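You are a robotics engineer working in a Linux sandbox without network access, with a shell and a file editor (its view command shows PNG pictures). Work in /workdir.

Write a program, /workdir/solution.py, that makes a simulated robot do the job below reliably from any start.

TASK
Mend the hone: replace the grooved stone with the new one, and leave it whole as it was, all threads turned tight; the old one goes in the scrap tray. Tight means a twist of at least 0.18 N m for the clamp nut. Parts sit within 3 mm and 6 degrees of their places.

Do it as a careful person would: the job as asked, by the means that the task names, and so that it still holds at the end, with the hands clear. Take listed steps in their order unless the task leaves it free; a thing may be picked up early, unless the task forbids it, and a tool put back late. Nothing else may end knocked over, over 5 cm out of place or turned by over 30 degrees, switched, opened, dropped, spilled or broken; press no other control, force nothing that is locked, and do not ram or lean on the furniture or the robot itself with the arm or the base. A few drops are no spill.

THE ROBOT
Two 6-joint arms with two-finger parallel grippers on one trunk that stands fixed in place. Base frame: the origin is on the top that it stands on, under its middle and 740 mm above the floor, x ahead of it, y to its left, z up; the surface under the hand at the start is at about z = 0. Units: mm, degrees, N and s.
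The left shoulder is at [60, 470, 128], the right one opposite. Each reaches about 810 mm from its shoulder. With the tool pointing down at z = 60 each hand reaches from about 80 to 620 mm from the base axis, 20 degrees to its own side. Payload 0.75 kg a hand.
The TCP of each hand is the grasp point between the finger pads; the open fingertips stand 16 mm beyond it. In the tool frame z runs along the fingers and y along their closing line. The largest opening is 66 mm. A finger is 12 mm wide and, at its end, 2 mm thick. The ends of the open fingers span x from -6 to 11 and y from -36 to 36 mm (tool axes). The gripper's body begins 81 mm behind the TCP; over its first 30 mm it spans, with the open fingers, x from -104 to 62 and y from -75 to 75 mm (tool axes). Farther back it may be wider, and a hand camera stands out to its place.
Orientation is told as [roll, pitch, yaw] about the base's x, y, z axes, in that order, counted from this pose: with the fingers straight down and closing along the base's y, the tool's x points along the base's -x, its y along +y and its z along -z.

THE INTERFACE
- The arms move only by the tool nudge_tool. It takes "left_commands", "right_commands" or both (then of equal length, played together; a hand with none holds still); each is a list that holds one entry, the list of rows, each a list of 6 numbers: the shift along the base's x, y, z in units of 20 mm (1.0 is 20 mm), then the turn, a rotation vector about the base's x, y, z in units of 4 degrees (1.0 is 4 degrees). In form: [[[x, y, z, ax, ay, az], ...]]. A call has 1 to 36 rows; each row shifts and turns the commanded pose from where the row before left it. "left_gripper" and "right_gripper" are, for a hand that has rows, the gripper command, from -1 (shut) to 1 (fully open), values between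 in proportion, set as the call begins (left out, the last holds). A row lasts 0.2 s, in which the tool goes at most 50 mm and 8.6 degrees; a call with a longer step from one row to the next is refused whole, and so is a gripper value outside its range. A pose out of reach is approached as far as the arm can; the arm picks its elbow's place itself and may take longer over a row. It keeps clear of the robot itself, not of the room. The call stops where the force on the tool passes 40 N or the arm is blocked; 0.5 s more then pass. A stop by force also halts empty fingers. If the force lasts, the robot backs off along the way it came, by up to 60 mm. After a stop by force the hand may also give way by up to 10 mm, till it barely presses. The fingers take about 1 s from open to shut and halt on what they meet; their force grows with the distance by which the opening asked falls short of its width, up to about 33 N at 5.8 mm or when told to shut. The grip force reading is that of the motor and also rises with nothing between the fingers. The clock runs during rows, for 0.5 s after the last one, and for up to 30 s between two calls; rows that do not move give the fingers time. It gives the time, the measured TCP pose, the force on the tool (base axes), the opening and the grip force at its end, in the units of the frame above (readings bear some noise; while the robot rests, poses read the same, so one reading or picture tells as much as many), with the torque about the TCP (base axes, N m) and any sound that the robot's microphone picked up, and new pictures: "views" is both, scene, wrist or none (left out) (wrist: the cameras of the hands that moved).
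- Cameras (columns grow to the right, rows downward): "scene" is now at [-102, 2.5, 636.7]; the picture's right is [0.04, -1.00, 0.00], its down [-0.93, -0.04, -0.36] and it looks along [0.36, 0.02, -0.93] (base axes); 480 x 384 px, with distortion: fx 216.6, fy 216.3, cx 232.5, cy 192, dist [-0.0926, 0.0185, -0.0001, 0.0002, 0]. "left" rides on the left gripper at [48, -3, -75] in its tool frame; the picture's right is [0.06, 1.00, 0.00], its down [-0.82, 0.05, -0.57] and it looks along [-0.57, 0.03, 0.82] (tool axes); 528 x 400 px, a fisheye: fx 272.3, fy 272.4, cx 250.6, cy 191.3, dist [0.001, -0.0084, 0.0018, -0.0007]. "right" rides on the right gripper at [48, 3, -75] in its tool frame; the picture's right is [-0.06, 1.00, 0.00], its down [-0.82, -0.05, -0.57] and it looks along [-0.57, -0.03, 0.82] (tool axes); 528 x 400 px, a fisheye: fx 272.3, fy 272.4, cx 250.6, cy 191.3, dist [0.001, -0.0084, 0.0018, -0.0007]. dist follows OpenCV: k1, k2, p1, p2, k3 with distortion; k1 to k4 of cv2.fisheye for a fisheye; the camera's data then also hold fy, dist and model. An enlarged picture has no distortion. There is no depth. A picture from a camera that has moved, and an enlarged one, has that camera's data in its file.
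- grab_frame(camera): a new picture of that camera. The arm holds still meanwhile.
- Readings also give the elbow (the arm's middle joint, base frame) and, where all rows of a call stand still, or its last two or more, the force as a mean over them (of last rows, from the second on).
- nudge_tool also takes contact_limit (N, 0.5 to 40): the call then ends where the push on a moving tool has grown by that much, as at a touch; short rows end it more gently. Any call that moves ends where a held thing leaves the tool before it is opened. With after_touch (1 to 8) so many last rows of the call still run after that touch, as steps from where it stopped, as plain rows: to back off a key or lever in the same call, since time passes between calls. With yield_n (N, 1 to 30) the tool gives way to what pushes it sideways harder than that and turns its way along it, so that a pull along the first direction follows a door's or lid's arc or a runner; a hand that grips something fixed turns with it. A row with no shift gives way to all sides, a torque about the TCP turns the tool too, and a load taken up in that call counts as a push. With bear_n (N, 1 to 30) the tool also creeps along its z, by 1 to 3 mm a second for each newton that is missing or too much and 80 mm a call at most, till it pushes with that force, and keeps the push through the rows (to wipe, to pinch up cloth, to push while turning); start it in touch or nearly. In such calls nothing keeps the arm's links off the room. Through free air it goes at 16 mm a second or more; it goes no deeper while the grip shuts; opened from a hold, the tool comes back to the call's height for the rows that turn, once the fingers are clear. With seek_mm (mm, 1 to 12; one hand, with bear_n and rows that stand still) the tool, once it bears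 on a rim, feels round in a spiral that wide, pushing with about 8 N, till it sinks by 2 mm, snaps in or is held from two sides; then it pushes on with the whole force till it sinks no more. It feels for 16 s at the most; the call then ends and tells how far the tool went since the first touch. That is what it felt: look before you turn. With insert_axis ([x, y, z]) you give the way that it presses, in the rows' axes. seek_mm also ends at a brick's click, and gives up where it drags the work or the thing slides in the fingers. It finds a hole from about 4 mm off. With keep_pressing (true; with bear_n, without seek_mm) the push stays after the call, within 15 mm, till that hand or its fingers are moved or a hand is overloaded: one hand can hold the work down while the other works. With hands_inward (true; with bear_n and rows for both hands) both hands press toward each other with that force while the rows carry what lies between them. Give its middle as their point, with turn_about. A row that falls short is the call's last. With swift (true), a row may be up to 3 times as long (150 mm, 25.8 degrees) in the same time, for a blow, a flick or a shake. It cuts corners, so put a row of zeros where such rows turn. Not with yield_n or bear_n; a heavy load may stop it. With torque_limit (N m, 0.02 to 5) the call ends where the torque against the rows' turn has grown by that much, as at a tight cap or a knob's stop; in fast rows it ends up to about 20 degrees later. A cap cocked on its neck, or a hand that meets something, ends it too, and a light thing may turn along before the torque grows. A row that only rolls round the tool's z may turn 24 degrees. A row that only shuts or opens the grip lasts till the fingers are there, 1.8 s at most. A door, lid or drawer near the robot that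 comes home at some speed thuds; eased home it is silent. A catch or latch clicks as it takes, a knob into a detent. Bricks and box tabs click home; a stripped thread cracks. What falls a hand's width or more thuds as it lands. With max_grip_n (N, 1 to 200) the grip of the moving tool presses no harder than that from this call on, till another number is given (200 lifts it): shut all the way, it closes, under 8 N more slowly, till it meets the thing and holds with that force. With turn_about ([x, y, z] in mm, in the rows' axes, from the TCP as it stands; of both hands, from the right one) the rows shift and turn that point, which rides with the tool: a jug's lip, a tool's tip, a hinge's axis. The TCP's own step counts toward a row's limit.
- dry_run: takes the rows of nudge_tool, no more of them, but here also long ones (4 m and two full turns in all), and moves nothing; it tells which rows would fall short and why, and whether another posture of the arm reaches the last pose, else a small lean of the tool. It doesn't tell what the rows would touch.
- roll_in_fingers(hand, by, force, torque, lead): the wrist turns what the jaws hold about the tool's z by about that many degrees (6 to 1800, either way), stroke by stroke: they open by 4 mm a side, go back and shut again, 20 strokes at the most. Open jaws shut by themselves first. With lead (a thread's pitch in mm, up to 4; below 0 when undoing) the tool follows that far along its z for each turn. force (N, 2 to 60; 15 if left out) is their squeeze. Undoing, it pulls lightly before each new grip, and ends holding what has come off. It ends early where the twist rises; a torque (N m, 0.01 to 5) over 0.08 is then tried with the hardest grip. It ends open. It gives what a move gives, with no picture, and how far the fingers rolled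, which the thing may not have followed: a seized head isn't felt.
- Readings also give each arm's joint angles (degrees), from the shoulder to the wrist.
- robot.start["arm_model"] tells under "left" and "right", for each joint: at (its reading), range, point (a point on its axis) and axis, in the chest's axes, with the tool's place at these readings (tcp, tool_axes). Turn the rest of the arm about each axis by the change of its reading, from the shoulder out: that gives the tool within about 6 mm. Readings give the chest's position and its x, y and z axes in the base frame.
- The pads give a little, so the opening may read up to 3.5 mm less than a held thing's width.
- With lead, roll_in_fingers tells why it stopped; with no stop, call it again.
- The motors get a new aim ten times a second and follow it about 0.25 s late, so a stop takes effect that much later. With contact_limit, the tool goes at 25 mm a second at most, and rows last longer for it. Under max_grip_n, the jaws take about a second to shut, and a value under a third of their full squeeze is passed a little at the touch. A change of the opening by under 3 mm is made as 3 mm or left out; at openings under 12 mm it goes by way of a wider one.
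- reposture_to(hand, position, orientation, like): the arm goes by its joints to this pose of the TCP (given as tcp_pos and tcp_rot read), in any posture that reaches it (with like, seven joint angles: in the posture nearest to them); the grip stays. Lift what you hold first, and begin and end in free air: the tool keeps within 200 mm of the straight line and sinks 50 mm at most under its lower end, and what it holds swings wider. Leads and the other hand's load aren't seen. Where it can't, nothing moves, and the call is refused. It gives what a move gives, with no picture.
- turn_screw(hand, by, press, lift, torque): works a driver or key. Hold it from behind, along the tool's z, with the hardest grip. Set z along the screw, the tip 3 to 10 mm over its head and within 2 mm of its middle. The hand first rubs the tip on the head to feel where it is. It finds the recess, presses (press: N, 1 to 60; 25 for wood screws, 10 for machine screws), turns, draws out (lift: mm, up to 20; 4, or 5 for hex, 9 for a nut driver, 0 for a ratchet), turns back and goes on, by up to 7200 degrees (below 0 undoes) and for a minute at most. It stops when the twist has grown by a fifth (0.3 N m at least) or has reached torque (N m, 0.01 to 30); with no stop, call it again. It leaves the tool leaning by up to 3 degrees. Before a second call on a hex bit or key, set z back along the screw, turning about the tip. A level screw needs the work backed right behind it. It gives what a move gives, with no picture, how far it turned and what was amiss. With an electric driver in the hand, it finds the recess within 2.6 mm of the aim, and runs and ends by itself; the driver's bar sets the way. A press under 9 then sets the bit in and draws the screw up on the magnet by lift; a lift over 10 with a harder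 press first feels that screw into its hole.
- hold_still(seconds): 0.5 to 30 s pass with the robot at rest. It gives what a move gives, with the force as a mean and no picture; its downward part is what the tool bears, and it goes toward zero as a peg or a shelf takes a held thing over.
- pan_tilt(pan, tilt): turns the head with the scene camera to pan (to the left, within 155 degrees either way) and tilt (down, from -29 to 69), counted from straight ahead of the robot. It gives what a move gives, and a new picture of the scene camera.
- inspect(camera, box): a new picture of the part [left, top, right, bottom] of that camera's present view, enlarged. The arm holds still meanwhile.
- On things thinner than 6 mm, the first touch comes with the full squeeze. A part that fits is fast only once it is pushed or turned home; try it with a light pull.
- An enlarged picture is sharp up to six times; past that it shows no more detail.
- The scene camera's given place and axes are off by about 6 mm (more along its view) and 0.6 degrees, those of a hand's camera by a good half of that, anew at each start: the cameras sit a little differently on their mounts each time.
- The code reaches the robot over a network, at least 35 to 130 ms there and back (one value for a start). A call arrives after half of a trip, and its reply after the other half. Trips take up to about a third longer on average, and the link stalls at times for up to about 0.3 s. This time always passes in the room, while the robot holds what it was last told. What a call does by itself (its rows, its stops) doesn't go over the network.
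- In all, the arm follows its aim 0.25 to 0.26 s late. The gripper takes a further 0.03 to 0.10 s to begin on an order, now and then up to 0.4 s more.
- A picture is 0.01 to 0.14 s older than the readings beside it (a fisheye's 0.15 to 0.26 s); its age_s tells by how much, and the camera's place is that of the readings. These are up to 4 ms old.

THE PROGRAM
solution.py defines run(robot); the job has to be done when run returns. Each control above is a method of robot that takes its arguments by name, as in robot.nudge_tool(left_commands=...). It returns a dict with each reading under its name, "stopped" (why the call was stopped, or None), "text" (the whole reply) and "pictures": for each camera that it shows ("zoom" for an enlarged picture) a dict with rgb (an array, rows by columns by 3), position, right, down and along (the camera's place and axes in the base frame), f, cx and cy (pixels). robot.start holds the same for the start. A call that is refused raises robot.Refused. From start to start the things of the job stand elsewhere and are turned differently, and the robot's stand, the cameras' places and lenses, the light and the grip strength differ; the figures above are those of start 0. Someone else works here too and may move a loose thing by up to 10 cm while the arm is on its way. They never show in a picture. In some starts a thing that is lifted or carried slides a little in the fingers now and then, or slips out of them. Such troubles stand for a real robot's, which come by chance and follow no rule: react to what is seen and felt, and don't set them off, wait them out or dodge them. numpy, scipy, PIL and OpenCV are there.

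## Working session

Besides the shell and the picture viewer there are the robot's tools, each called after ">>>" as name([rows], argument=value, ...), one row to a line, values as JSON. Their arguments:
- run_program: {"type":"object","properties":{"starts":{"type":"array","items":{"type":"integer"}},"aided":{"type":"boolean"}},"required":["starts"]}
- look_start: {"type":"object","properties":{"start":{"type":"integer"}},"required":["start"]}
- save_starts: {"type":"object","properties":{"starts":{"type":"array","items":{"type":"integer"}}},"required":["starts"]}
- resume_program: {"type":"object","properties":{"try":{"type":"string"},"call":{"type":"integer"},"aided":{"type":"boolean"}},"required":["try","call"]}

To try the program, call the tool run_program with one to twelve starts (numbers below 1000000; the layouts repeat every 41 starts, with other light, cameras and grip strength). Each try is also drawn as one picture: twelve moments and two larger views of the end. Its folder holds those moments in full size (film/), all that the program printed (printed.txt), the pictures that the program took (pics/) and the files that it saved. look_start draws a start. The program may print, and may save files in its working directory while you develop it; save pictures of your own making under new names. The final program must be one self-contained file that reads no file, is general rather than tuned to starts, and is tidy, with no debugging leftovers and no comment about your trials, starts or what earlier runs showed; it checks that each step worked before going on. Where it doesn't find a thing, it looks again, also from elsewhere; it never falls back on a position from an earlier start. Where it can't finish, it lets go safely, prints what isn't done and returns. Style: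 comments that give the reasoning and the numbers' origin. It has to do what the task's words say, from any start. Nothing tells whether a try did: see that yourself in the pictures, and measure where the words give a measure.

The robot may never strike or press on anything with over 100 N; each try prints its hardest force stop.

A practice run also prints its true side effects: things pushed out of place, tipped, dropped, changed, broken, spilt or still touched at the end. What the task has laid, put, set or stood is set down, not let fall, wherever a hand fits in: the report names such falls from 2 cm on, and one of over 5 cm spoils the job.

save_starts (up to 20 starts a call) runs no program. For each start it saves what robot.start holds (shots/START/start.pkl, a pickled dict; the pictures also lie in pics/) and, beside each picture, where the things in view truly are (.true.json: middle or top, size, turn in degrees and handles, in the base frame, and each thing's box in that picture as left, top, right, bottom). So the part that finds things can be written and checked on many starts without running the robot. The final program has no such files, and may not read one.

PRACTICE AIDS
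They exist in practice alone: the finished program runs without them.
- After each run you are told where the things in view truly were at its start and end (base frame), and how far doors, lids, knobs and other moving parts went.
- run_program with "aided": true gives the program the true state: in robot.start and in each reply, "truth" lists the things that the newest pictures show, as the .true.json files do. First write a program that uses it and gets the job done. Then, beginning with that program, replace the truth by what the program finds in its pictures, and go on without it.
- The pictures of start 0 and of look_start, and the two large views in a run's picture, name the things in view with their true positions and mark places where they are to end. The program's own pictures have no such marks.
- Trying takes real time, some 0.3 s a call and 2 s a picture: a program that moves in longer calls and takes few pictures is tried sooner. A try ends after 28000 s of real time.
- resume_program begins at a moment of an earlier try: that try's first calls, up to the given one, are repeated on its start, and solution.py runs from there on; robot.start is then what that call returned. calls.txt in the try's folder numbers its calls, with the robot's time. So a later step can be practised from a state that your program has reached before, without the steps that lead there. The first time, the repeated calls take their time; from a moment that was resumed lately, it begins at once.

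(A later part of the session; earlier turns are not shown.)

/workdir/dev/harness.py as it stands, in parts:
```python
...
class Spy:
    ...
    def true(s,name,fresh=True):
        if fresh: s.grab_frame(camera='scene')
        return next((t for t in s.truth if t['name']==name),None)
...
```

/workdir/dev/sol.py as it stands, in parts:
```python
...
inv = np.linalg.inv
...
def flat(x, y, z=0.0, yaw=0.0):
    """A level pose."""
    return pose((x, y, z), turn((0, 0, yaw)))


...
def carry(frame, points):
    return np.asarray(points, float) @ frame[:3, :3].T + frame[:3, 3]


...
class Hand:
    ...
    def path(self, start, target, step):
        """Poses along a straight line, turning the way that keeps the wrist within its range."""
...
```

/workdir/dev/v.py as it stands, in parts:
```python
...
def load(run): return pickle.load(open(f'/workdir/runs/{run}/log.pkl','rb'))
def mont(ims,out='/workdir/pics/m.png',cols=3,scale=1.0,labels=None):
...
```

```bash
cd /workdir; cat src/30_view.py src/40_hand.py; cat dev/harness.py dev/v.py; cat solution.py
```

```text
# ---------------------------------------------------------------- pictures

def sample(image, pixels):
    """Bilinear values of an image at an array (n, m, 2) of pixels."""
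    pixels = np.clip(pixels, -1000, 3000).astype(np.float32)
    return cv2.remap(image, pixels[..., 0], pixels[..., 1], cv2.INTER_LINEAR,
                     borderMode=cv2.BORDER_REPLICATE)


class View:
    """A picture, its camera's pose, and maps that tell how well a pixel fits a colour."""

    def __init__(self, picture, camera=None):
        self.lens = picture
        if camera is None:
            u, _, v = np.linalg.svd(np.c_[picture["right"], picture["down"], picture["along"]])
            camera = pose(picture["position"], u @ v)
        self.camera, self.eye = camera, camera[:3, 3]
        self.image = cv2.GaussianBlur(picture["rgb"].astype(np.float32), (0, 0), 0.6)
        # Ratios of the channels hold in light and shade alike.
        r, g, b = np.moveaxis(np.log(cv2.GaussianBlur(self.image, (0, 0), 0.8) + 8), 2, 0)
        green = g - (r + b) / 2
        table = (green > 0.05) & (g > r) & (g > b) & (g > 4.2)
        usual = np.median(green[table]) if table.sum() > 500 else 0.13
        bright = (r + g + b) / 3
        self.maps = {
            "solid": 1 - ramp(green, usual - 0.14, usual - 0.04) * ramp(r - g, 0.08, 0),
            "red": ramp(r - g, 0.45, 0.7) * ramp(g - b, 0.4, 0.25),
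            "orange": ramp(r - b, 0.25, 0.5) * ramp(g - b, 0.12, 0.25) * ramp(r - g, 0, 0.1),
            "bright": bright,
            "black": ramp(bright, 4.5, 3.8),
        }
        self.clear = np.zeros(bright.shape, np.float32)
        self.clear[5:-5, 5:-5] = 1
        if picture.get("model") == "fisheye":
            # The lens's circle ends 60 degrees off the axis.
            rows, columns = np.indices(bright.shape)
            self.clear *= np.hypot(columns - picture["cx"], rows - picture["cy"]) < picture["f"]
        self.held = []

    def project(self, points):
        lens = self.lens
        x, y, z = np.moveaxis((points - self.eye) @ self.camera[:3, :3], -1, 0)
        k = lens.get("dist")
        if lens.get("model") == "fisheye":
            r = np.hypot(x, y) + 1e-9
            s = np.arctan2(r, z) ** 2
            scale = np.sqrt(s) * (1 + s * (k[0] + s * (k[1] + s * (k[2] + s * k[3])))) / r
            u, v = x * scale, y * scale
        else:
            u, v = x / np.maximum(z, 1), y / np.maximum(z, 1)
            if k is not None:
                s = u * u + v * v
                scale = 1 + s * (k[0] + s * (k[1] + s * k[4]))
                u, v = (u * scale + 2 * k[2] * u * v + k[3] * (s + 2 * u * u),
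                        v * scale + k[2] * (s + 2 * v * v) + 2 * k[3] * u * v)
        return np.stack([lens["cx"] + lens["f"] * u, lens["cy"] + lens.get("fy", lens["f"]) * v], -1)

    def mask_fingers(self, tool, opening):
        tip, heel, pad, back = FINGER
        knuckle = tip + 0.75 * (back - tip)
        corners = np.array([heel + 1.7 * (pad - heel), heel, tip, knuckle,
                            knuckle + [0, 150, 0], pad + [-40, 150, -35], pad + [-40, 0, -35]])
        rim = np.vstack([np.linspace(a, b, 8) for a, b in zip(corners, corners[1:])])
        for side in (1, -1):
            pixels = self.project(carry(tool, (rim + [0, opening / 2, 0]) * [1, side, 1]))
            pixels = np.clip(pixels, -5000, 5000).astype(np.int32)
            cv2.fillPoly(self.clear, [pixels], 0)
            cv2.polylines(self.clear, [pixels], True, 0, 8)

    def sees(self, points, screens=()):
        seen = sample(self.clear, self.project(points)[None])[0] > 0.5
        for frame, box in list(screens) + self.held:
            seen &= ~screened(self.eye, points, frame, box)
        return seen

    def edges(self, kind, points, along, outward, reach):
        """Looks across each model edge, within reach pixels, for the place where the colour
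        map falls. Gives these places, the search directions, and where one was found."""
        at = self.project(points)
        tangent = self.project(points + 0.1 * along) - at
        tangent /= norm(tangent, axis=1)[:, None] + 1e-12
        normal = tangent[:, ::-1] * [-1, 1]
        normal *= np.where((normal * (self.project(points + 0.1 * outward) - at)).sum(1) < 0, -1, 1)[:, None]
        offsets = np.arange(-reach - 4, reach + 5.0)
        lines = [at[:, None] + offsets[:, None] * normal[:, None] + k * tangent[:, None] for k in (-1.5, 0, 1.5)]
        member = sum(sample(self.maps[kind], line) for line in lines) / 3
        colour = sum(sample(self.image, line) for line in lines) / 3

        def moved(values, by):
            return values[:, 4 + by:len(offsets) - 4 + by]

        fall = (moved(member, -2) + moved(member, -3) - moved(member, 2) - moved(member, 3)) / 2
        score = (np.clip(fall - 0.3, 0, 0.5) * norm(moved(colour, 1) - moved(colour, -1), axis=2)
                 * np.exp(-0.5 * (offsets[4:-4] / reach) ** 2))
        best = score.argmax(1) + 4
        # The edge itself is the centroid of the colour's change around the best pixel.
        near = colour[np.arange(len(at))[:, None], best[:, None] + np.arange(-3, 4)]
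        change = near[:, -2:].sum(1) - near[:, :2].sum(1)
        weight = np.clip((np.diff(near, axis=1) * change[:, None]).sum(2), 0, None) ** 2 + 1e-9
        offset = offsets[best] + weight @ np.arange(-2.5, 3) / weight.sum(1)
        return at + offset[:, None] * normal, normal, score.max(1) > 0.3


def fit(view, outline, guess, spread, reaches=(12, 6, 3), prior=None):
    """Moves a model until its outline lies on the picture's edges.

    outline(frame) lists (colour map, points, directions, normals) in the model's frame.
    spread is how far (mm and degrees, model axes) the pose may be off the prior.
    Gives the pose and the share of the outline that the picture bears out."""
    frame, prior = guess, guess if prior is None else prior
    stiffness = 1 / np.array(spread, float) ** 2
    share = 0.0
    for reach in reaches:
        found, total = [], 0
        for kind, points, along, outward in outline(frame):
            if len(points):
                axes = frame[:3, :3].T
                pixels, normal, ok = view.edges(kind, carry(frame, points), along @ axes, outward @ axes, reach)
                found.append((points[ok], pixels[ok], normal[ok]))
                total += len(points)
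        if sum(len(part[0]) for part in found) < 8:
            return guess, 0.0
        points, pixels, normal = (np.vstack(part) for part in zip(*found))

        def misses(trial):
            return ((view.project(carry(trial, points)) - pixels) * normal).sum(1)

        for _ in range(6):
            miss = misses(frame)
            slope = np.stack([(misses(frame @ step) - miss) / 1e-3 for step in SMALL_STEPS], 1)
            weight = 1 / (1 + (miss * 5 / reach) ** 2)
            frame = frame @ pose_of(-np.linalg.solve(
                slope.T @ (slope * weight[:, None]) + np.diag(stiffness),
                slope.T @ (weight * miss) + six_of(inv(prior) @ frame) * stiffness))
        share = (np.abs(misses(frame)) < 1.2).sum() / total
    return frame, share


SMALL_STEPS = [pose_of(1e-3 * axis) for axis in np.eye(6)]


def slide(view, outline, frame, span):
    """Coarse start for fit: swings the model about the camera, by up to span degrees, to where
    its colours lie inside its outline and not outside."""
    limit = view.lens["f"] * np.radians(span)
    steps = np.arange(-limit, limit, max(1.5, limit / 18))
    shifts = np.stack(np.meshgrid(steps, steps), -1).reshape(-1, 1, 2)
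    score = np.zeros(len(shifts))
    for kind, points, _, outward in outline(frame):
        if len(points) and kind != "bright":
            inner, outer = (view.project(carry(frame, points + k * outward)) for k in (-2.5, 2.5))
            score += (sample(view.maps[kind], inner + shifts) - sample(view.maps[kind], outer + shifts)).sum(1)
    right, down = np.degrees(shifts[score.argmax(), 0] / view.lens["f"])
    return view.camera @ pose(axes=turn((-down, right, 0))) @ inv(view.camera) @ frame


def visible(view, frame, kind, edges, screens=()):
    points, along, outward = edges
    seen = view.sees(carry(frame, points), screens)
    return kind, points[seen], along[seen], outward[seen]


def hone_outline(view, clamped):
    """The plate's rim and its four screws; the red clamp too while the nut fixes it."""
    def outline(frame):
        eye = carry(inv(frame), view.eye)
        nut = [(frame @ NUT_SEAT, ((-13, -13, -5), (13, 13, 7)))]
        screens = nut + [(frame, BLOCK), (frame @ STONE_SEAT, STONE), (frame @ CLAMP_SEAT, CLAMP)]
        parts = [visible(view, frame, "solid", box_outline(PLATE, eye), screens)]
        parts += [visible(view, frame, "bright", circle(screw, SCREW_RADIUS), screens) for screw in SCREWS]
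        if clamped:
            seated = np.array(CLAMP) + CLAMP_SEAT[:3, 3]
            parts.append(visible(view, frame, "red", box_outline(seated, eye, 3), nut))
        return parts
    return outline


# ---------------------------------------------------------------- the arms

class Trouble(Exception):
    """A step did not work; the scene has to be looked at anew."""


# How far each of the six joints trails its command before friction lets it go (degrees).
STICTION = np.array([0.11, 0.75, 0.38, 0.16, 0.24, 0.18])
# A joint this near its aim (about 0.3 mm at the tool, 0.8 mm in height) is left at rest.
NEAR_ENOUGH = np.array([0.035, 0.10, 0.07, 0.09, 0.09, 0.25])
MOVING_JOINTS = [0, 1, 3, 4, 5, 6]
OPEN = 66.0
NEAR_BOX = [100, 0, 400, 300]                   # the part of a hand picture between the fingers


class Hand:
    """One arm. Its poses are those of the readings; what its camera sees is told in the same
    terms, so the arm's own error drops out wherever it looks before it acts."""

    def __init__(self, job, name):
        self.job, self.name, self.robot = job, name, job.robot
        self.side = 1 if name == "left" else -1
        self.model = self.robot.start["arm_model"][name]
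        self.shoulder = np.array(self.model["point"][0][:2])
        self.mount = inv(self.tool) @ View(self.robot.start["pictures"][name]).camera
        self.lag = np.zeros(6)                  # command less reading, within the stiction
        self.hone = None

    def read(self, what):
        return self.job.readings[f"{self.name}_{what}"]

    @property
    def tool(self):
        level = Rotation.from_euler("xyz", self.read("tcp_rot"), degrees=True).as_matrix()
        return pose(self.read("tcp_pos"), level @ np.diag([-1.0, 1.0, -1.0]))

    @property
    def opening(self):
        return self.read("gripper_width")

    def kinematics(self, joints):
        """The tool's pose at these joint angles, and its change per degree of each joint."""
        chain, axes = np.eye(4), []
        for j, angle in zip(MOVING_JOINTS, joints):
            axis, point = np.array(self.model["axis"][j]), np.array(self.model["point"][j])
            axes.append((chain[:3, :3] @ axis, carry(chain, point)))
            rotation = turn(axis * (angle - self.model["at"][j]))
            chain = chain @ pose(point - rotation @ point, rotation)
        tool = chain @ pose(self.model["tcp"], np.array(self.model["tool_axes"]).T)
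        return tool, np.array([np.r_[np.radians(np.cross(a, tool[:3, 3] - p)), a] for a, p in axes]).T

    def bearing(self, frame):
        x, y = frame[:2, 3] - self.shoulder
        return -90 * self.side + np.degrees(np.arctan2(self.side * x, -self.side * y))

    def twist(self, frame):
        """The wrist's roll at a pose: 0 where the camera faces the shoulder."""
        return wrap(yaw_of(frame) - self.bearing(frame) - 180)

    def path(self, start, target, step):
        """Poses along a straight line, turning the way that keeps the wrist within its range."""
        swing = self.bearing(target) + self.twist(target) - self.bearing(start) - self.twist(start)
        rest = turn_vector(target[:3, :3] @ (turn((0, 0, swing)) @ start[:3, :3]).T)
        shift = target[:3, 3] - start[:3, 3]
        count = int(np.ceil(max(norm(shift) / step, (abs(swing) + norm(rest)) / 7.5, 1)))
        return [pose(start[:3, 3] + s * shift, turn(s * rest) @ turn((0, 0, s * swing)) @ start[:3, :3])
                for s in np.arange(1, count + 1) / count]

    def play(self, steps, opening=None, **options):
        """Plays steps (mm and degrees) as rows; gives the reason of a stop, or None."""
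        rows = (np.array(steps, float) / [20, 20, 20, 4, 4, 4]).tolist()
        if opening is not None:
            options[f"{self.name}_gripper"] = float(np.clip(2 * opening / OPEN - 1, -1, 1))
        for first in range(0, len(rows), 36):
            options[f"{self.name}_commands"] = [rows[first:first + 36]]
            stopped = self.job.call("nudge_tool", **options)["stopped"]
            if stopped:
                return stopped
        return None

    def go(self, *targets, step=30.0, opening=None, **options):
        """Moves through the targets. Each joint's command leads by its stiction, so that the
        tool arrives where it is sent."""
        poses = [self.tool]
        for target in targets:
            poses += self.path(poses[-1], target, step)
        joints = np.array(self.read("joint angles"))[MOVING_JOINTS]
        slope = self.kinematics(joints)[1]
        lag, steps = self.lag, []
        for before, after in zip(poses, poses[1:]):
            change = np.linalg.solve(slope, gap(after, before))
            joints = joints + change
            way = np.sign(change)
            lead = np.where(np.abs(change) > NEAR_ENOUGH, way * np.maximum(way * lag, STICTION),
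                            np.clip(lag, -0.4 * STICTION, 0.4 * STICTION))
            slope_after = self.kinematics(joints)[1]
            steps.append(gap(after, before) + slope_after @ lead - slope @ lag)
            lag, slope = lead, slope_after
        # A row may hold 50 mm and 8.6 degrees.
        rows = []
        for row in steps:
            parts = int(np.ceil(max(norm(row[:3]) / 48, norm(row[3:]) / 8.4, 1)))
            rows += [row / parts] * parts
        stopped = self.play(rows, opening, **options)
        short = np.linalg.solve(slope, gap(poses[-1], self.tool))
        self.lag = np.clip(lag + short, -1.5 * STICTION, 1.5 * STICTION) * (not stopped)
        return stopped

    def settle(self, target, across=0.5, along=1.5, tries=6):
        """Repeats a move until the readings agree with the target."""
        for _ in range(tries):
            miss = gap(target, self.tool)
            if norm(miss[:2]) < across and abs(miss[2]) < along and norm(miss[3:]) < max(0.5, across):
                break
            self.go(target)

    def roll(self, angle, step=23.5, **options):
        """Turns the last joint alone; a positive angle is anticlockwise from above."""
        count = int(np.ceil(abs(angle) / step))
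        row = np.r_[0, 0, 0, -self.tool[:3, 2] * angle / max(count, 1)]
        return self.play([row] * count, **options)

    def grip(self, opening):
        self.play(np.zeros((1, 6)), opening)

    def look(self, box=None):
        reply = (self.robot.grab_frame(camera=self.name) if box is None
                 else self.robot.inspect(camera=self.name, box=box))
        view = View(reply["pictures"][self.name if box is None else "zoom"], self.tool @ self.mount)
        view.mask_fingers(self.tool, self.opening)
        return view

    def calibrate(self, box=None):
        """Finds where the camera sits from how it sees its own fingers. The mount is off by
        some millimetres, most along the view, and by a third of a degree."""
        reply = self.robot.grab_frame(camera=self.name)
        view = View(reply["pictures"][self.name], np.eye(4))
        edges = [("black",) + finger_outline(self.opening)]
        guess = inv(self.mount)
        tool, share = fit(view, lambda _: edges, guess, [20, 20, 20, 1.2, 1.2, 1.2], (18, 8, 4, 3))
        if share > 0.6:
            self.mount = inv(tool)
        return share > 0.6


import pickle,os,sys,numpy as np
np.set_printoptions(precision=2,suppress=True,linewidth=170)
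class Spy:
    """Records every reply (pictures too) and keeps the truth out of the program's sight."""
    def __init__(s,robot):
        s._r=robot;s.start=robot.start;s.Refused=robot.Refused;s.n=0;s.f=open('spy.pkl','wb');s.truth=robot.start.get('truth');s.notes=[]
        pickle.dump(('start',{},robot.start),s.f)
    def __getattr__(s,name):
        def f(**k):
            r=getattr(s._r,name)(**k);s.n+=1
            if r.get('truth'): s.truth=r['truth']
            pickle.dump((name,k,r),s.f);s.f.flush()
            if r.get('stopped'): print(f'  [{s.n}] stopped:',r['stopped'])
            return r
        return f
    def note(s,*a): pickle.dump(('note',{},a),s.f)
    def true(s,name,fresh=True):
        if fresh: s.grab_frame(camera='scene')
        return next((t for t in s.truth if t['name']==name),None)
def read(run):
    out=[]
    with open(f'/workdir/runs/{run}/spy.pkl','rb') as f:
        while True:
            try: out.append(pickle.load(f))
            except EOFError: return out
class MiniJob:
    def __init__(s,robot): s.robot=robot;s.readings=robot.start
    def call(s,name,**k):
        r=getattr(s.robot,name)(**k);s.readings=r;return r
def save_state(robot,h): robot.note('state',robot.n,h.name,h.mount,h.hone,h.lag)
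def load_state(run,h,n):
    for k,_,a in read(run):
        if k=='note' and a[0]=='state' and a[2]==h.name and a[1]<=n: h.mount,h.hone,h.lag=a[3:6]
def extra(r): return [l for l in r['text'].split('\n') if not l.startswith(('left','right_','chest','head'))]
import pickle,sys,numpy as np,cv2
def load(run): return pickle.load(open(f'/workdir/runs/{run}/log.pkl','rb'))
def mont(ims,out='/workdir/pics/m.png',cols=3,scale=1.0,labels=None):
    ims=[cv2.resize(np.ascontiguousarray(i),None,fx=scale,fy=scale,interpolation=cv2.INTER_AREA if scale<1 else cv2.INTER_CUBIC) for i in ims]
    w=max(i.shape[1] for i in ims);h=max(i.shape[0] for i in ims)
    rows=(len(ims)+cols-1)//cols
    W=np.zeros((h*rows,w*cols,3),np.uint8)
    for k,i in enumerate(ims):
        if i.ndim==2: i=np.dstack([i]*3)
        y,x=h*(k//cols),w*(k%cols)
        W[y:y+i.shape[0],x:x+i.shape[1]]=i
        cv2.putText(W,str(labels[k] if labels else k),(x+3,y+14),0,.5,(255,255,0),1)
    cv2.imwrite(out,W[...,::-1])
def pics(run):
    import harness
    out=[];last=None
    for i,(n,k,r) in enumerate([x for x in harness.read(run) if x[0]!='note']):
        if 'left_tcp_pos' in r: last=r
        for c,p in r.get('pictures',{}).items(): out.append((i,k.get('camera',c),p,last,r.get('truth')))
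    return out
import sys; sys.path.insert(0,'/workdir/dev')
from sol import *
from harness import *
def run(robot):
    robot=Spy(robot); job=MiniJob(robot)
    t=robot.true('clamp nut',False); H=flat(*t['centre'][:2],0,t['yaw'])
    h=Hand(job,'right')
    def show(tag):
        T=inv(h.hone)@h.tool@pose(axes=DOWN);save_state(robot,h)
        print(tag,robot.n,'t',job.readings['t'],T[:3,3].round(1),'tilt %.1f yaw %.0f'%(tilt_of(T),yaw_of(T)),'F',h.read('ft_force'),h.read('torque')[2],'w',h.opening)
    h.go(pose((220,-200,280),turn((0,0,-135))@DOWN),H@pose((0,0,150),DOWN)); h.calibrate()
    h.hone=H
    for z in(130,92):
        T=h.hone@pose((-1,0,z),DOWN); h.go(T)
        v=h.look(NEAR_BOX);o=hone_outline(v,True)
        h.hone,sh=fit(v,o,slide(v,o,h.hone,9),[20,20,20,6,6,6],(14,8,4,3),h.hone)
    at=lambda z,yaw: h.hone@flat(0,0,z,yaw)@pose(axes=DOWN)
    h.go(at(92,0),opening=38);h.settle(at(92,0));h.go(at(71,0),step=8);show('down');h.settle(at(71,0));h.grip(0);show('grip')
    J=h.kinematics(np.array(h.read('joint angles'))[MOVING_JOINTS])[1];T0=h.tool;cmd=np.zeros(6);rec=[]
    for j,a in enumerate([1.2,2,1.5,2,2,-1.5]):
        for s in([1,-1,0] if j<5 else [1,2,0]):
            c=a*s*np.eye(6)[j];d=J@(c-cmd);cmd=c;h.play([d/2,d/2,0*d,0*d,0*d])
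            dq=np.linalg.solve(J,gap(h.tool,T0));W=np.r_[h.read('ft_force'),h.read('torque')]
            tau=J[:3].T@W[:3]*57.3/1000+J[3:].T@W[3:];rec.append((cmd-dq,tau))
            v=h.look(NEAR_BOX);Tt,sh=fit(v,hone_outline(v,True),h.hone,[20,20,20,6,6,6],(8,4,3),h.hone)
            print(j,s,'lag',cmd-dq,'tau',tau,'F',W[:3],'read',gap(h.tool,T0)[:3].round(1),'hone',gap(Tt,h.hone).round(1))
    L,Ta=np.array(rec).transpose(1,0,2)
    print([np.polyfit(L[:,j],Ta[:,j],1).round(2) for j in range(6)])
    h.grip(40)
```

```bash
cd /workdir; cat runs/014_start1/printed.txt; cat shots/1/pics/000_scene.true.json | head -c 3000; echo; cat runs/014_start1/calls.txt | head -20
```

```text
down 9 t 9.4 [ 1.3 -0.6 69.1] tilt 0.1 yaw 0 F [0.1, 0.0, 1.4] 0.0 w 38.0
grip 14 t 13.8 [-0.  -0.1 72.3] tilt 0.2 yaw 0 F [-1.1, -4.0, 0.4] 0.0 w 24.8
0 1 lag [ 1.21 -0.    0.01 -0.   -0.    0.01] tau [-1.17 -0.73  1.05 -0.37  1.11 -0.02] F [ 1.5 -6.   2.2] read [0.1 0.  0. ] hone [-0.3 -0.8  2.4  0.   0.2  0. ]
0 -1 lag [-0.97 -0.02  0.02 -0.53 -0.07  0.42] tau [ 1.18 -1.09  0.32  0.25  0.78  0.  ] F [-3.1 -3.1  2.9] read [ 0.1 -0.2 -0.1] hone [-0.5 -1.1  2.3 -0.   0.2  0. ]
0 0 lag [ 0.18 -0.03  0.03 -0.43 -0.06  0.33] tau [-0.14  0.12  0.77  0.1   0.39  0.01] F [-0.2 -2.9 -0.3] read [ 0.1 -0.1 -0.1] hone [-0.4 -0.9  2.3 -0.   0.2  0. ]
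1 1 lag [ 0.15  1.67  0.51 -0.36 -0.64  0.29] tau [-0.01 -7.63 -1.63  0.05  2.19  0.03] F [ -2.  -11.1  17.5] read [ 0.1  0.1 -0.2] hone [-0.4 -0.9  2.4 -0.1  0.2  0. ]
1 -1 lag [ 0.08 -2.16  0.23 -0.18 -0.3   0.15] tau [ 0.17  4.46  1.29  0.17 -0.89  0.01] F [ 0.6  5.6 -9.7] read [ 0.1  0.  -0.2] hone [-0.3 -1.   2.3 -0.   0.2  0.1]
1 0 lag [ 0.09 -0.1   0.13 -0.2  -0.16  0.16] tau [ 0.05 -1.82 -0.89  0.17  0.28  0.  ] F [-0.2 -0.5  4.3] read [ 0.1  0.  -0.2] hone [-0.3 -0.9  2.4 -0.   0.2  0. ]
2 1 lag [ 0.1   0.16  1.19 -0.26  0.42  0.19] tau [-0.02 -4.43 -4.94 -0.01 -1.63 -0.02] F [1.6 8.6 8.6] read [ 0.   0.  -0.2] hone [-0.5 -0.8  2.3  0.   0.3  0.1]
2 -1 lag [ 0.09 -0.18 -1.23 -0.18 -0.31  0.16] tau [-0.52  3.7   5.81 -0.17  2.63  0.06] F [ -1.4 -13.6  -6.4] read [ 0.2  0.1 -0.2] hone [-0.3 -0.8  2.4  0.   0.2  0. ]
2 0 lag [ 0.07 -0.24  0.37 -0.17 -0.45  0.14] tau [-0.36 -0.58 -0.53  0.05 -0.05  0.  ] F [0.9 0.7 1.4] read [ 0.1  0.1 -0.2] hone [-0.3 -0.8  2.4 -0.   0.2  0.1]
3 1 lag [ 0.66 -0.25  0.33  0.53 -0.38  0.58] tau [-0.68 -1.18 -0.09 -0.67  0.54 -0.09] F [ 1.2 -2.4  3. ] read [ 0.7  0.  -0.5] hone [ 0.1 -1.   2.2 -0.   0.2 -0. ]
3 -1 lag [-0.45 -0.23  0.32 -0.87 -0.43 -0.24] tau [ 1.19 -0.82 -0.53  0.94  0.06  0.1 ] F [-2.6  0.8  2. ] read [ 0.   0.  -0.3] hone [-0.3 -1.1  2.4 -0.1  0.2  0.1]
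3 0 lag [-0.12 -0.18  0.24  0.36 -0.31  0.26] tau [-0.17  0.15  0.61 -0.29  0.35 -0.05] F [ 0.1 -2.1 -0.2] read [ 0.2  0.  -0.3] hone [-0.2 -1.   2.4  0.   0.2  0. ]
4 1 lag [ 0.04 -0.35  0.53 -0.04  1.32  0.46] tau [-0.41  0.6  -2.6  -0.34 -2.43 -0.09] F [ 2.9 10.4 -3.2] read [ 0.2  0.  -0.3] hone [-0.3 -1.   2.4 -0.   0.3  0.1]
4 -1 lag [ 0.02 -0.18  0.19  0.01 -2.1   0.22] tau [-0.46 -4.04  1.37 -0.25  3.06 -0.04] F [ -1.4 -13.9  10.9] read [ 0.3  0.4 -0.6] hone [-0.1 -1.1  2.3 -0.   0.1  0.1]
4 0 lag [ 0.07 -0.06 -0.02 -0.13  0.17  0.31] tau [-0.08  0.11  0.18 -0.08  0.01 -0.02] F [ 0.1 -0.6 -0.4] read [ 0.2  0.4 -0.6] hone [-0.3 -1.1  2.4 -0.   0.3  0.1]
5 1 lag [ 0.07 -0.06 -0.03 -0.15  0.18 -0.38] tau [ 0.32 -0.43 -0.06  0.06  0.    0.07] F [-1.  -0.9  0.6] read [ 0.2  0.4 -0.6] hone [-0.2 -1.   2.3  0.   0.2  0. ]
5 2 lag [ 0.08 -0.11  0.07 -0.16  0.06 -0.46] tau [ 0.03 -0.07  0.56 -0.04  0.3   0.09] F [-0.7 -2.5  0. ] read [ 0.2  0.4 -0.6] hone [-0.1 -1.1  2.3 -0.   0.1  0. ]
5 0 lag [ 0.07 -0.12  0.08 -0.12  0.03  0.91] tau [ 0.05 -0.09  0.83 -0.18  0.52 -0.11] F [-0.5 -3.6  0.2] read [ 0.2  0.4 -0.6] hone [-0.2 -1.1  2.3 -0.   0.2  0. ]
[array([-1.15,  0.04]), array([-3.2, -1.2]), array([-4.31,  0.8 ]), array([-0.99, -0.19]), array([-1.61,  0.13]), array([-0.15,  0.03])]
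{"time_s": 0.0, "things": [{"name": "new stone", "centre": [201.0, 296.0, 13.0], "size": [130.0, 36.0, 26.0], "yaw": -12.0, "tilt": 0, "foot_top_z": [0.0, 26.0], "box": [127, 174, 158, 218]}, {"name": "stone clamp", "centre": [145.0, -1.0, 45.0], "size": [78.0, 36.0, 14.0], "yaw": -90.0, "tilt": 0, "foot_top_z": [38.0, 52.0], "box": [227, 205, 256, 220]}, {"name": "clamp nut", "centre": [145.0, -9.0, 59.0], "size": [26.0, 26.0, 14.0], "yaw": -90.0, "tilt": 0, "foot_top_z": [52.0, 66.0], "box": [240, 206, 249, 215]}, {"name": "grooved stone", "centre": [145.0, 75.0, 25.0], "size": [130.0, 36.0, 26.0], "yaw": -90.0, "tilt": 0, "foot_top_z": [12.0, 38.0], "box": [190, 206, 237, 222]}, {"name": "tray", "top": [56.0, -178.0, 4.0], "size": [184.0, 104.0], "yaw": -70.0}, {"name": "honing leaflet", "centre": [416.0, 19.0, 133.0], "size": [420.0, 193.0, 265.0], "yaw": -74.0, "tilt": 0, "foot_top_z": [0.0, 265.0], "box": [151, 59, 310, 180]}, {"name": "scrap tray", "centre": [56.0, -178.0, 13.0], "size": [190.0, 110.0, 25.0], "yaw": -70.0, "tilt": 0, "foot_top_z": [0.0, 25.0], "box": [266, 220, 346, 282]}]}
1 3.8 s nudge_tool
2 3.9 s grab_frame
3 4.7 s nudge_tool
4 4.8 s inspect
5 5.9 s nudge_tool
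6 6.0 s inspect
7 7.3 s nudge_tool
8 8.2 s nudge_tool
9 9.4 s nudge_tool
10 10.2 s nudge_tool
11 11.1 s nudge_tool
12 11.8 s nudge_tool
13 12.7 s nudge_tool
14 13.8 s nudge_tool
15 15.4 s nudge_tool
16 15.5 s inspect
17 17.2 s nudge_tool
18 17.3 s inspect
19 18.9 s nudge_tool
20 19.0 s inspect
```

View /workdir/start0/pics/000_scene.png

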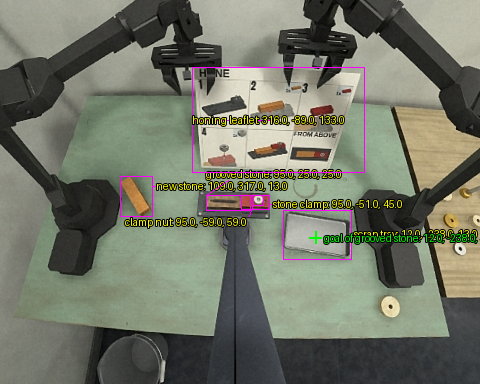

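```bash
cd /workdir; cat > dev/t3.py <<'EOF'
import sys,pickle,json; sys.path.insert(0,'/workdir/dev')
from sol import *
from v import mont
ims=[];out=[]
for s in range(41):
    st=pickle.load(open(f'/workdir/shots/{s}/start.pkl','rb'))
    tr={t['name']:t for t in json.load(open(f'/workdir/shots/{s}/pics/000_scene.true.json'))['things']}
    ims.append(st['pictures']['scene']['rgb'][40:340])
    n=np.array(tr['clamp nut']['centre'][:2]);L=tr.get('honing leaflet')
    if L:
        F=flat(*L['centre'][:2],0,L['yaw']);d=carry(inv(F),[*n,0])[:2].round(); T=tr['scrap tray']; dt=carry(inv(F),[*T['centre'][:2],0])[:2].round()
        print(s,n,'leaf',L['centre'],L['yaw'],'nut in leaf',d,'tray',T['centre'][:2],T['yaw'],dt,'stone',tr['new stone']['centre'][:2],tr['new stone']['yaw'],carry(inv(F),[*tr['new stone']['centre'][:2],0])[:2].round())
mont(ims[:20],cols=4,scale=.9)
st=pickle.load(open(f'/workdir/shots/0/start.pkl','rb'));print(st['arm_model']['left'])
EOF
python3 dev/t3.py
```

```text
0 [ 95. -59.] leaf [316.0, -89.0, 133.0] -90.0 nut in leaf [ -30. -221.] tray [12.0, -238.0] -98.0 [ 149. -304.] stone [109.0, 317.0] 39.0 [-406. -207.]
1 [145.  -9.] leaf [416.0, 19.0, 133.0] -74.0 nut in leaf [ -48. -268.] tray [56.0, -178.0] -70.0 [  90. -400.] stone [201.0, 296.0] -12.0 [-326. -130.]
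2 [145.  -9.] leaf [430.0, 189.0, 133.0] -80.0 nut in leaf [ 146. -315.] tray [229.0, -163.0] -78.0 [ 312. -259.] stone [91.0, 258.0] -166.0 [-127. -322.]
3 [145.  -9.] leaf [462.0, 52.0, 133.0] -87.0 nut in leaf [  44. -320.] tray [111.0, -247.0] -80.0 [ 280. -366.] stone [274.0, 232.0] -76.0 [-190. -178.]
5 [145.  -9.] leaf [413.0, -68.0, 133.0] -104.0 nut in leaf [   8. -274.] tray [99.0, -198.0] -95.0 [ 202. -273.] stone [189.0, 319.0] -133.0 [-321. -311.]
7 [145.  -9.] leaf [382.0, 42.0, 133.0] -79.0 nut in leaf [   5. -242.] tray [108.0, -214.0] -120.0 [ 199. -318.] stone [205.0, 342.0] 82.0 [-328. -117.]
8 [ 95. -59.] leaf [341.0, 73.0, 133.0] -97.0 nut in leaf [ 161. -228.] tray [171.0, -273.0] -72.0 [ 364. -127.] stone [10.0, 279.0] 66.0 [-164. -354.]
9 [145.  -9.] leaf [414.0, 191.0, 133.0] -88.0 nut in leaf [ 190. -276.] tray [147.0, -205.0] -74.0 [ 386. -281.] stone [120.0, 276.0] -9.0 [ -95. -291.]Traceback (most recent call last):
  File "/workdir/dev/t3.py", line 11, in <module>
    F=flat(*L['centre'][:2],0,L['yaw']);d=carry(inv(F),[*n,0])[:2].round(); T=tr['scrap tray']; dt=carry(inv(F),[*T['centre'][:2],0])[:2].round()
                                                                              ~~^^^^^^^^^^^^^^
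KeyError: 'scrap tray'
```

View /workdir/pics/m.png

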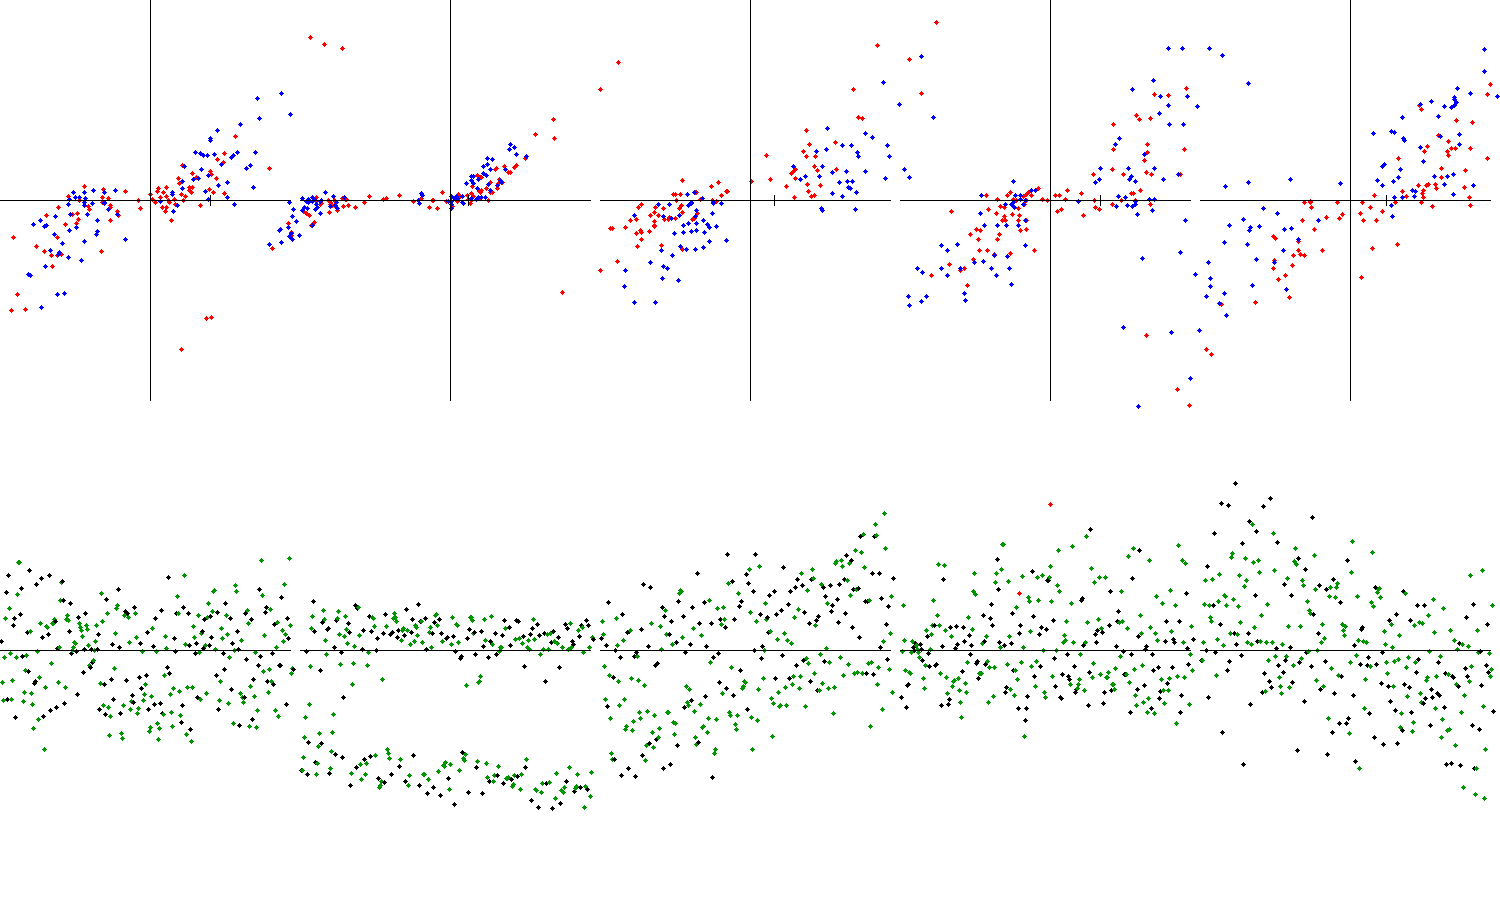

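```bash
cd /workdir; cat > dev/truth.py <<'EOF'
import json,glob,pickle
def truth(s):
    tr={}
    for f in glob.glob(f'/workdir/shots/{s}/pics/000_*.true.json'):
        tr.update({t['name']:t for t in json.load(open(f))['things']})
    return tr
def start(s): return pickle.load(open(f'/workdir/shots/{s}/start.pkl','rb'))
EOF
cat > dev/t3.py <<'EOF'
import sys,pickle,json; sys.path.insert(0,'/workdir/dev')
from sol import *
from v import mont
from truth import *
ims=[];out=[]
for s in range(41):
    st=start(s);tr=truth(s)
    ims.append(st['pictures']['scene']['rgb'][60:310,20:460])
    n=np.array(tr['clamp nut']['centre'][:2]);L=tr.get('honing leaflet')
    if L and s>9:
        F=flat(*L['centre'][:2],0,L['yaw']);d=carry(inv(F),[*n,0])[:2].round()
        g=lambda k: (tr[k]['centre'][:2],tr[k]['yaw'],carry(inv(F),[*tr[k]['centre'][:2],0])[:2].round().tolist()) if k in tr else None
        print(s,'nut',d,'tray',g('scrap tray'),'stone',g('new stone'))
mont(ims[:20],cols=4,scale=1)
print(start(0)['arm_model']['left']['range'])
EOF
python3 dev/t3.py | tr -d ' ' | sed 's/\.0//g'
```

```text
10nut[15.-289.]trayNonestone([112,291],114,[-282,-241])
11nut[136.-278.]tray([159,-209],-103,[336,-278])stone([97,260],-29,[-136,-307])
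12nut[63.-300.]tray([16,-213],-120,[242,-426])stone([103,281],-22,[-216,-222])
13nut[68.-306.]tray([172,-233],-120,[293,-315])stone([154,276],17,[-212,-253])
14nut[136.-256.]tray([176,-197],-81,[330,-188])stone([181,287],-98,[-153,-150])
15nut[49.-283.]tray([40,-200],-112,[240,-388])stone([249,267],88,[-227,-179])
16nut[76.-259.]tray([109,-252],-56,[319,-300])stone([177,291],172,[-223,-222])
17nut[92.-254.]tray([152,-186],-88,[261,-201])stone([49,219],178,[-104,-406])
18nut[127.-306.]tray([231,-240],-72,[357,-216])stone([172,282],60,[-164,-284])
19nut[27.-302.]tray([215,-237],-110,[250,-216])stone([195,309],-87,[-294,-274])
20nut[30.-298.]tray([205,-232],-115,[258,-261])stone([163,260],161,[-236,-252])
21nut[63.-271.]tray([98,-166],-87,[209,-345])stone([215,270],-85,[-200,-154])
22nut[176.-313.]tray([192,-216],-57,[383,-266])stone([246,416],3,[-249,-212])
23nut[-58.-197.]tray([88,-245],-120,[174,-266])stone([164,267],-145,[-333,-164])
24nut[31.-232.]tray([139,-203],-72,[224,-251])stone([293,338],173,[-305,-60])
25nut[169.-310.]tray([111,-214],-83,[374,-294])stone([199,336],149,[-176,-206])
26nut[207.-228.]tray([160,-216],-79,[408,-177])stone([197,304],117,[-111,-231])
28nut[106.-288.]tray([199,-231],-100,[327,-230])stone([179,250],-105,[-154,-259])
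29nut[-68.-167.]tray([56,-171],-101,[88,-267])stone([221,273],180,[-344,-71])
30nut[-34.-279.]tray([114,-231],-68,[179,-348])stone([104,289],32,[-335,-268])
31nut[20.-230.]tray([138,-185],-102,[196,-228])stone([31,166],-137,[-149,-353])
32nut[144.-212.]tray([84,-251],-100,[377,-302])stone([95,258],35,[-127,-229])
33nut[148.-233.]tray([217,-190],-81,[338,-190])stone([113,279],94,[-141,-220])
34nut[91.-279.]tray([206,-232],-70,[322,-266])stone([-3,203],-120,[-147,-380])
35nut[192.-256.]tray([209,-215],-61,[398,-192])stone([20,231],150,[-48,-381])
36nut[117.-311.]tray([75,-218],-75,[328,-374])stone([244,138],-67,[-33,-217])
37nut[148.-279.]tray([172,-220],-69,[358,-245])stone([147,311],-18,[-172,-288])
38nut[-28.-228.]tray([27,-189],-80,[150,-349])stone([159,203],-12,[-240,-210])
39nut[42.-260.]tray([115,-182],-89,[215,-290])stone([228,293],15,[-260,-177])
40nut[-14.-312.]tray([180,-239],-106,[166,-227])stone([180,177],-71,[-250,-227])
[[-175,175],[-104,70],[0,0],[2,178],[-175,175],[-105,126],[-175,175]]
```

View /workdir/pics/m.png

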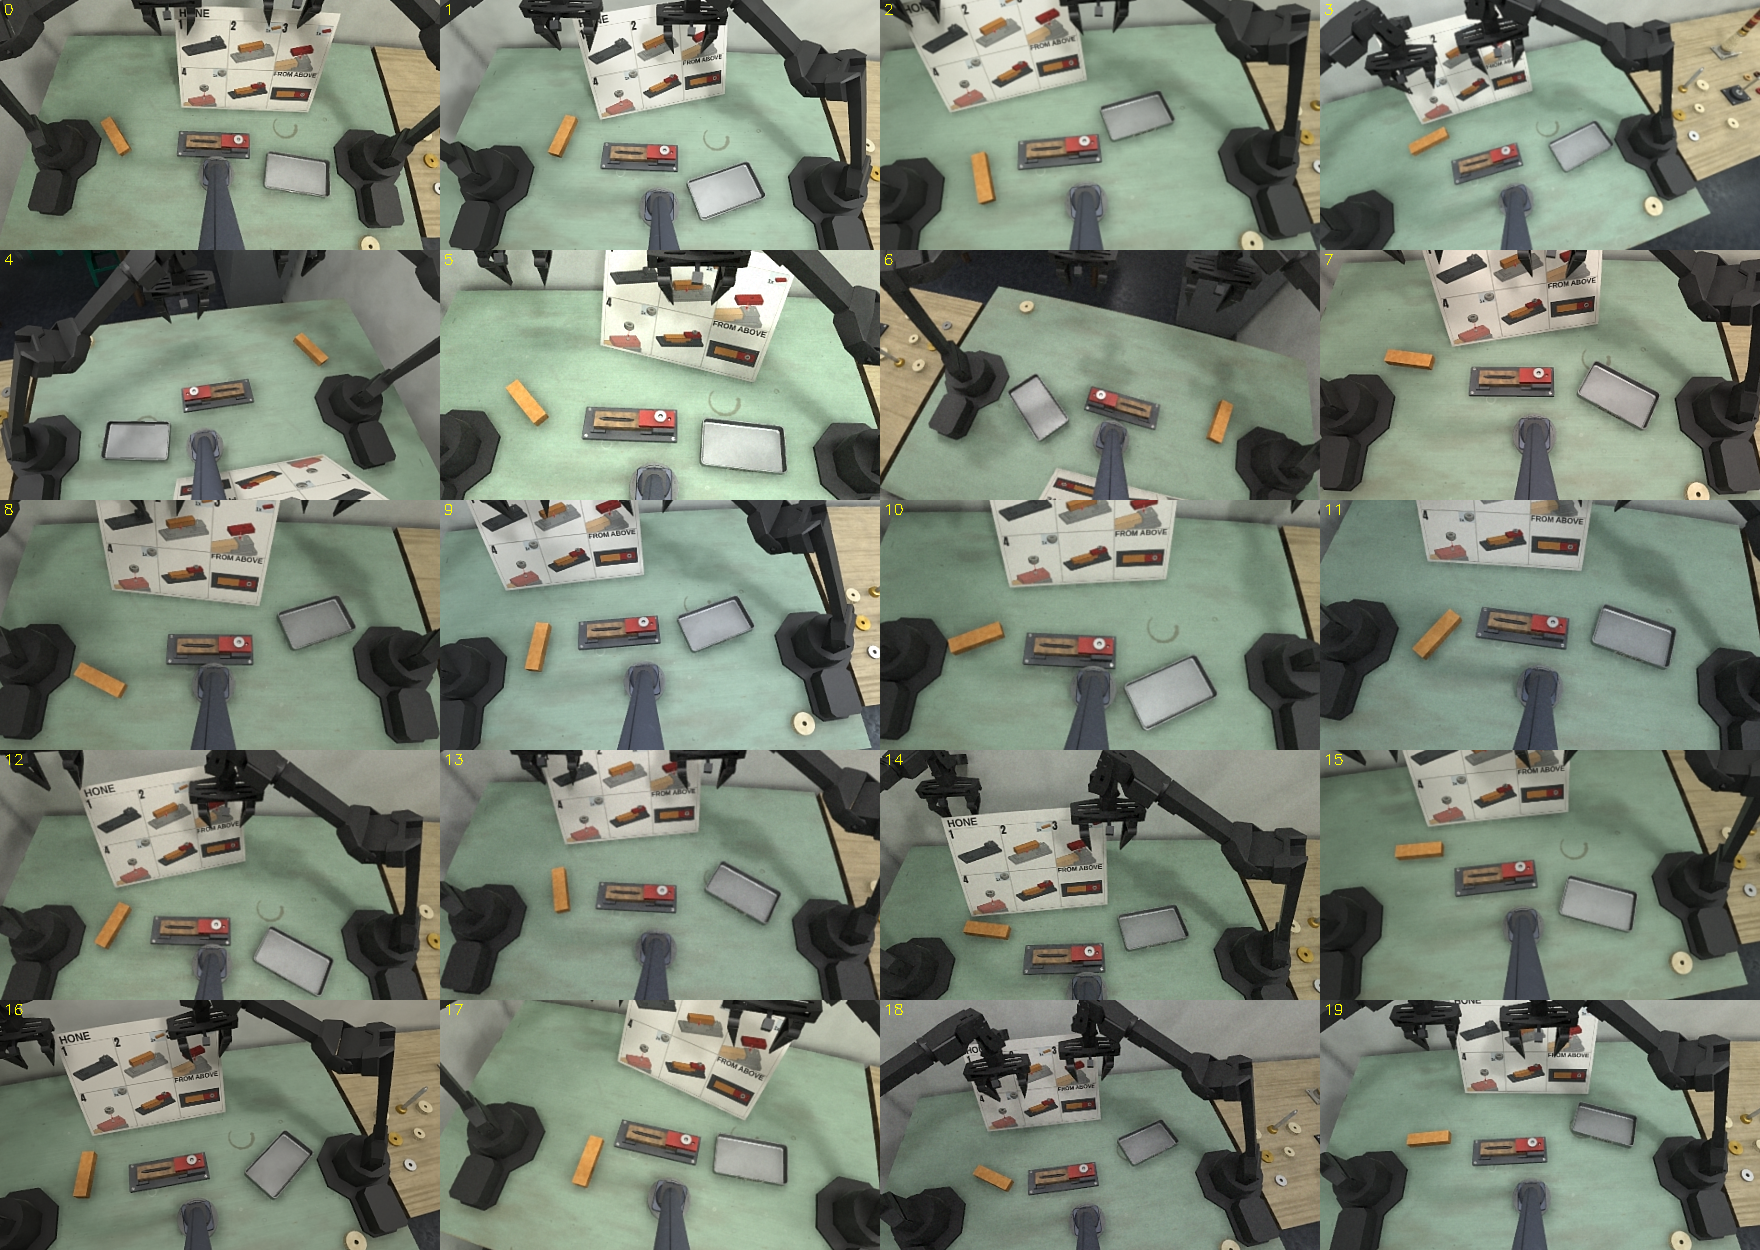

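```bash
cd /workdir; ls runs/013_start1 runs/013_start1/film; python3 - <<'EOF'
import sys; sys.path.insert(0,'/workdir/dev')
from v import *
from truth import *
import glob
fs=sorted(glob.glob('/workdir/runs/013_start1/film/*'))
ims=[cv2.imread(f)[...,::-1] for f in fs[1:12:3]]
print([i.shape for i in ims])
ims+= [start(29)['pictures']['scene']['rgb'],start(29)['pictures']['left']['rgb']]
mont(ims,cols=3)
EOF
```

```text
runs/013_start1:
calls.txt
film
film.png
pics
printed.txt
solution.py
spy.pkl

runs/013_start1/film:
00_0s.png
01_11s.png
02_16s.png
03_27s.png
04_34s.png
05_41s.png
06_54s.png
07_64s.png
08_75s.png
09_87s.png
10_93s.png
11_99s.png
[(400, 640, 3), (400, 640, 3), (400, 640, 3), (400, 640, 3)]
```

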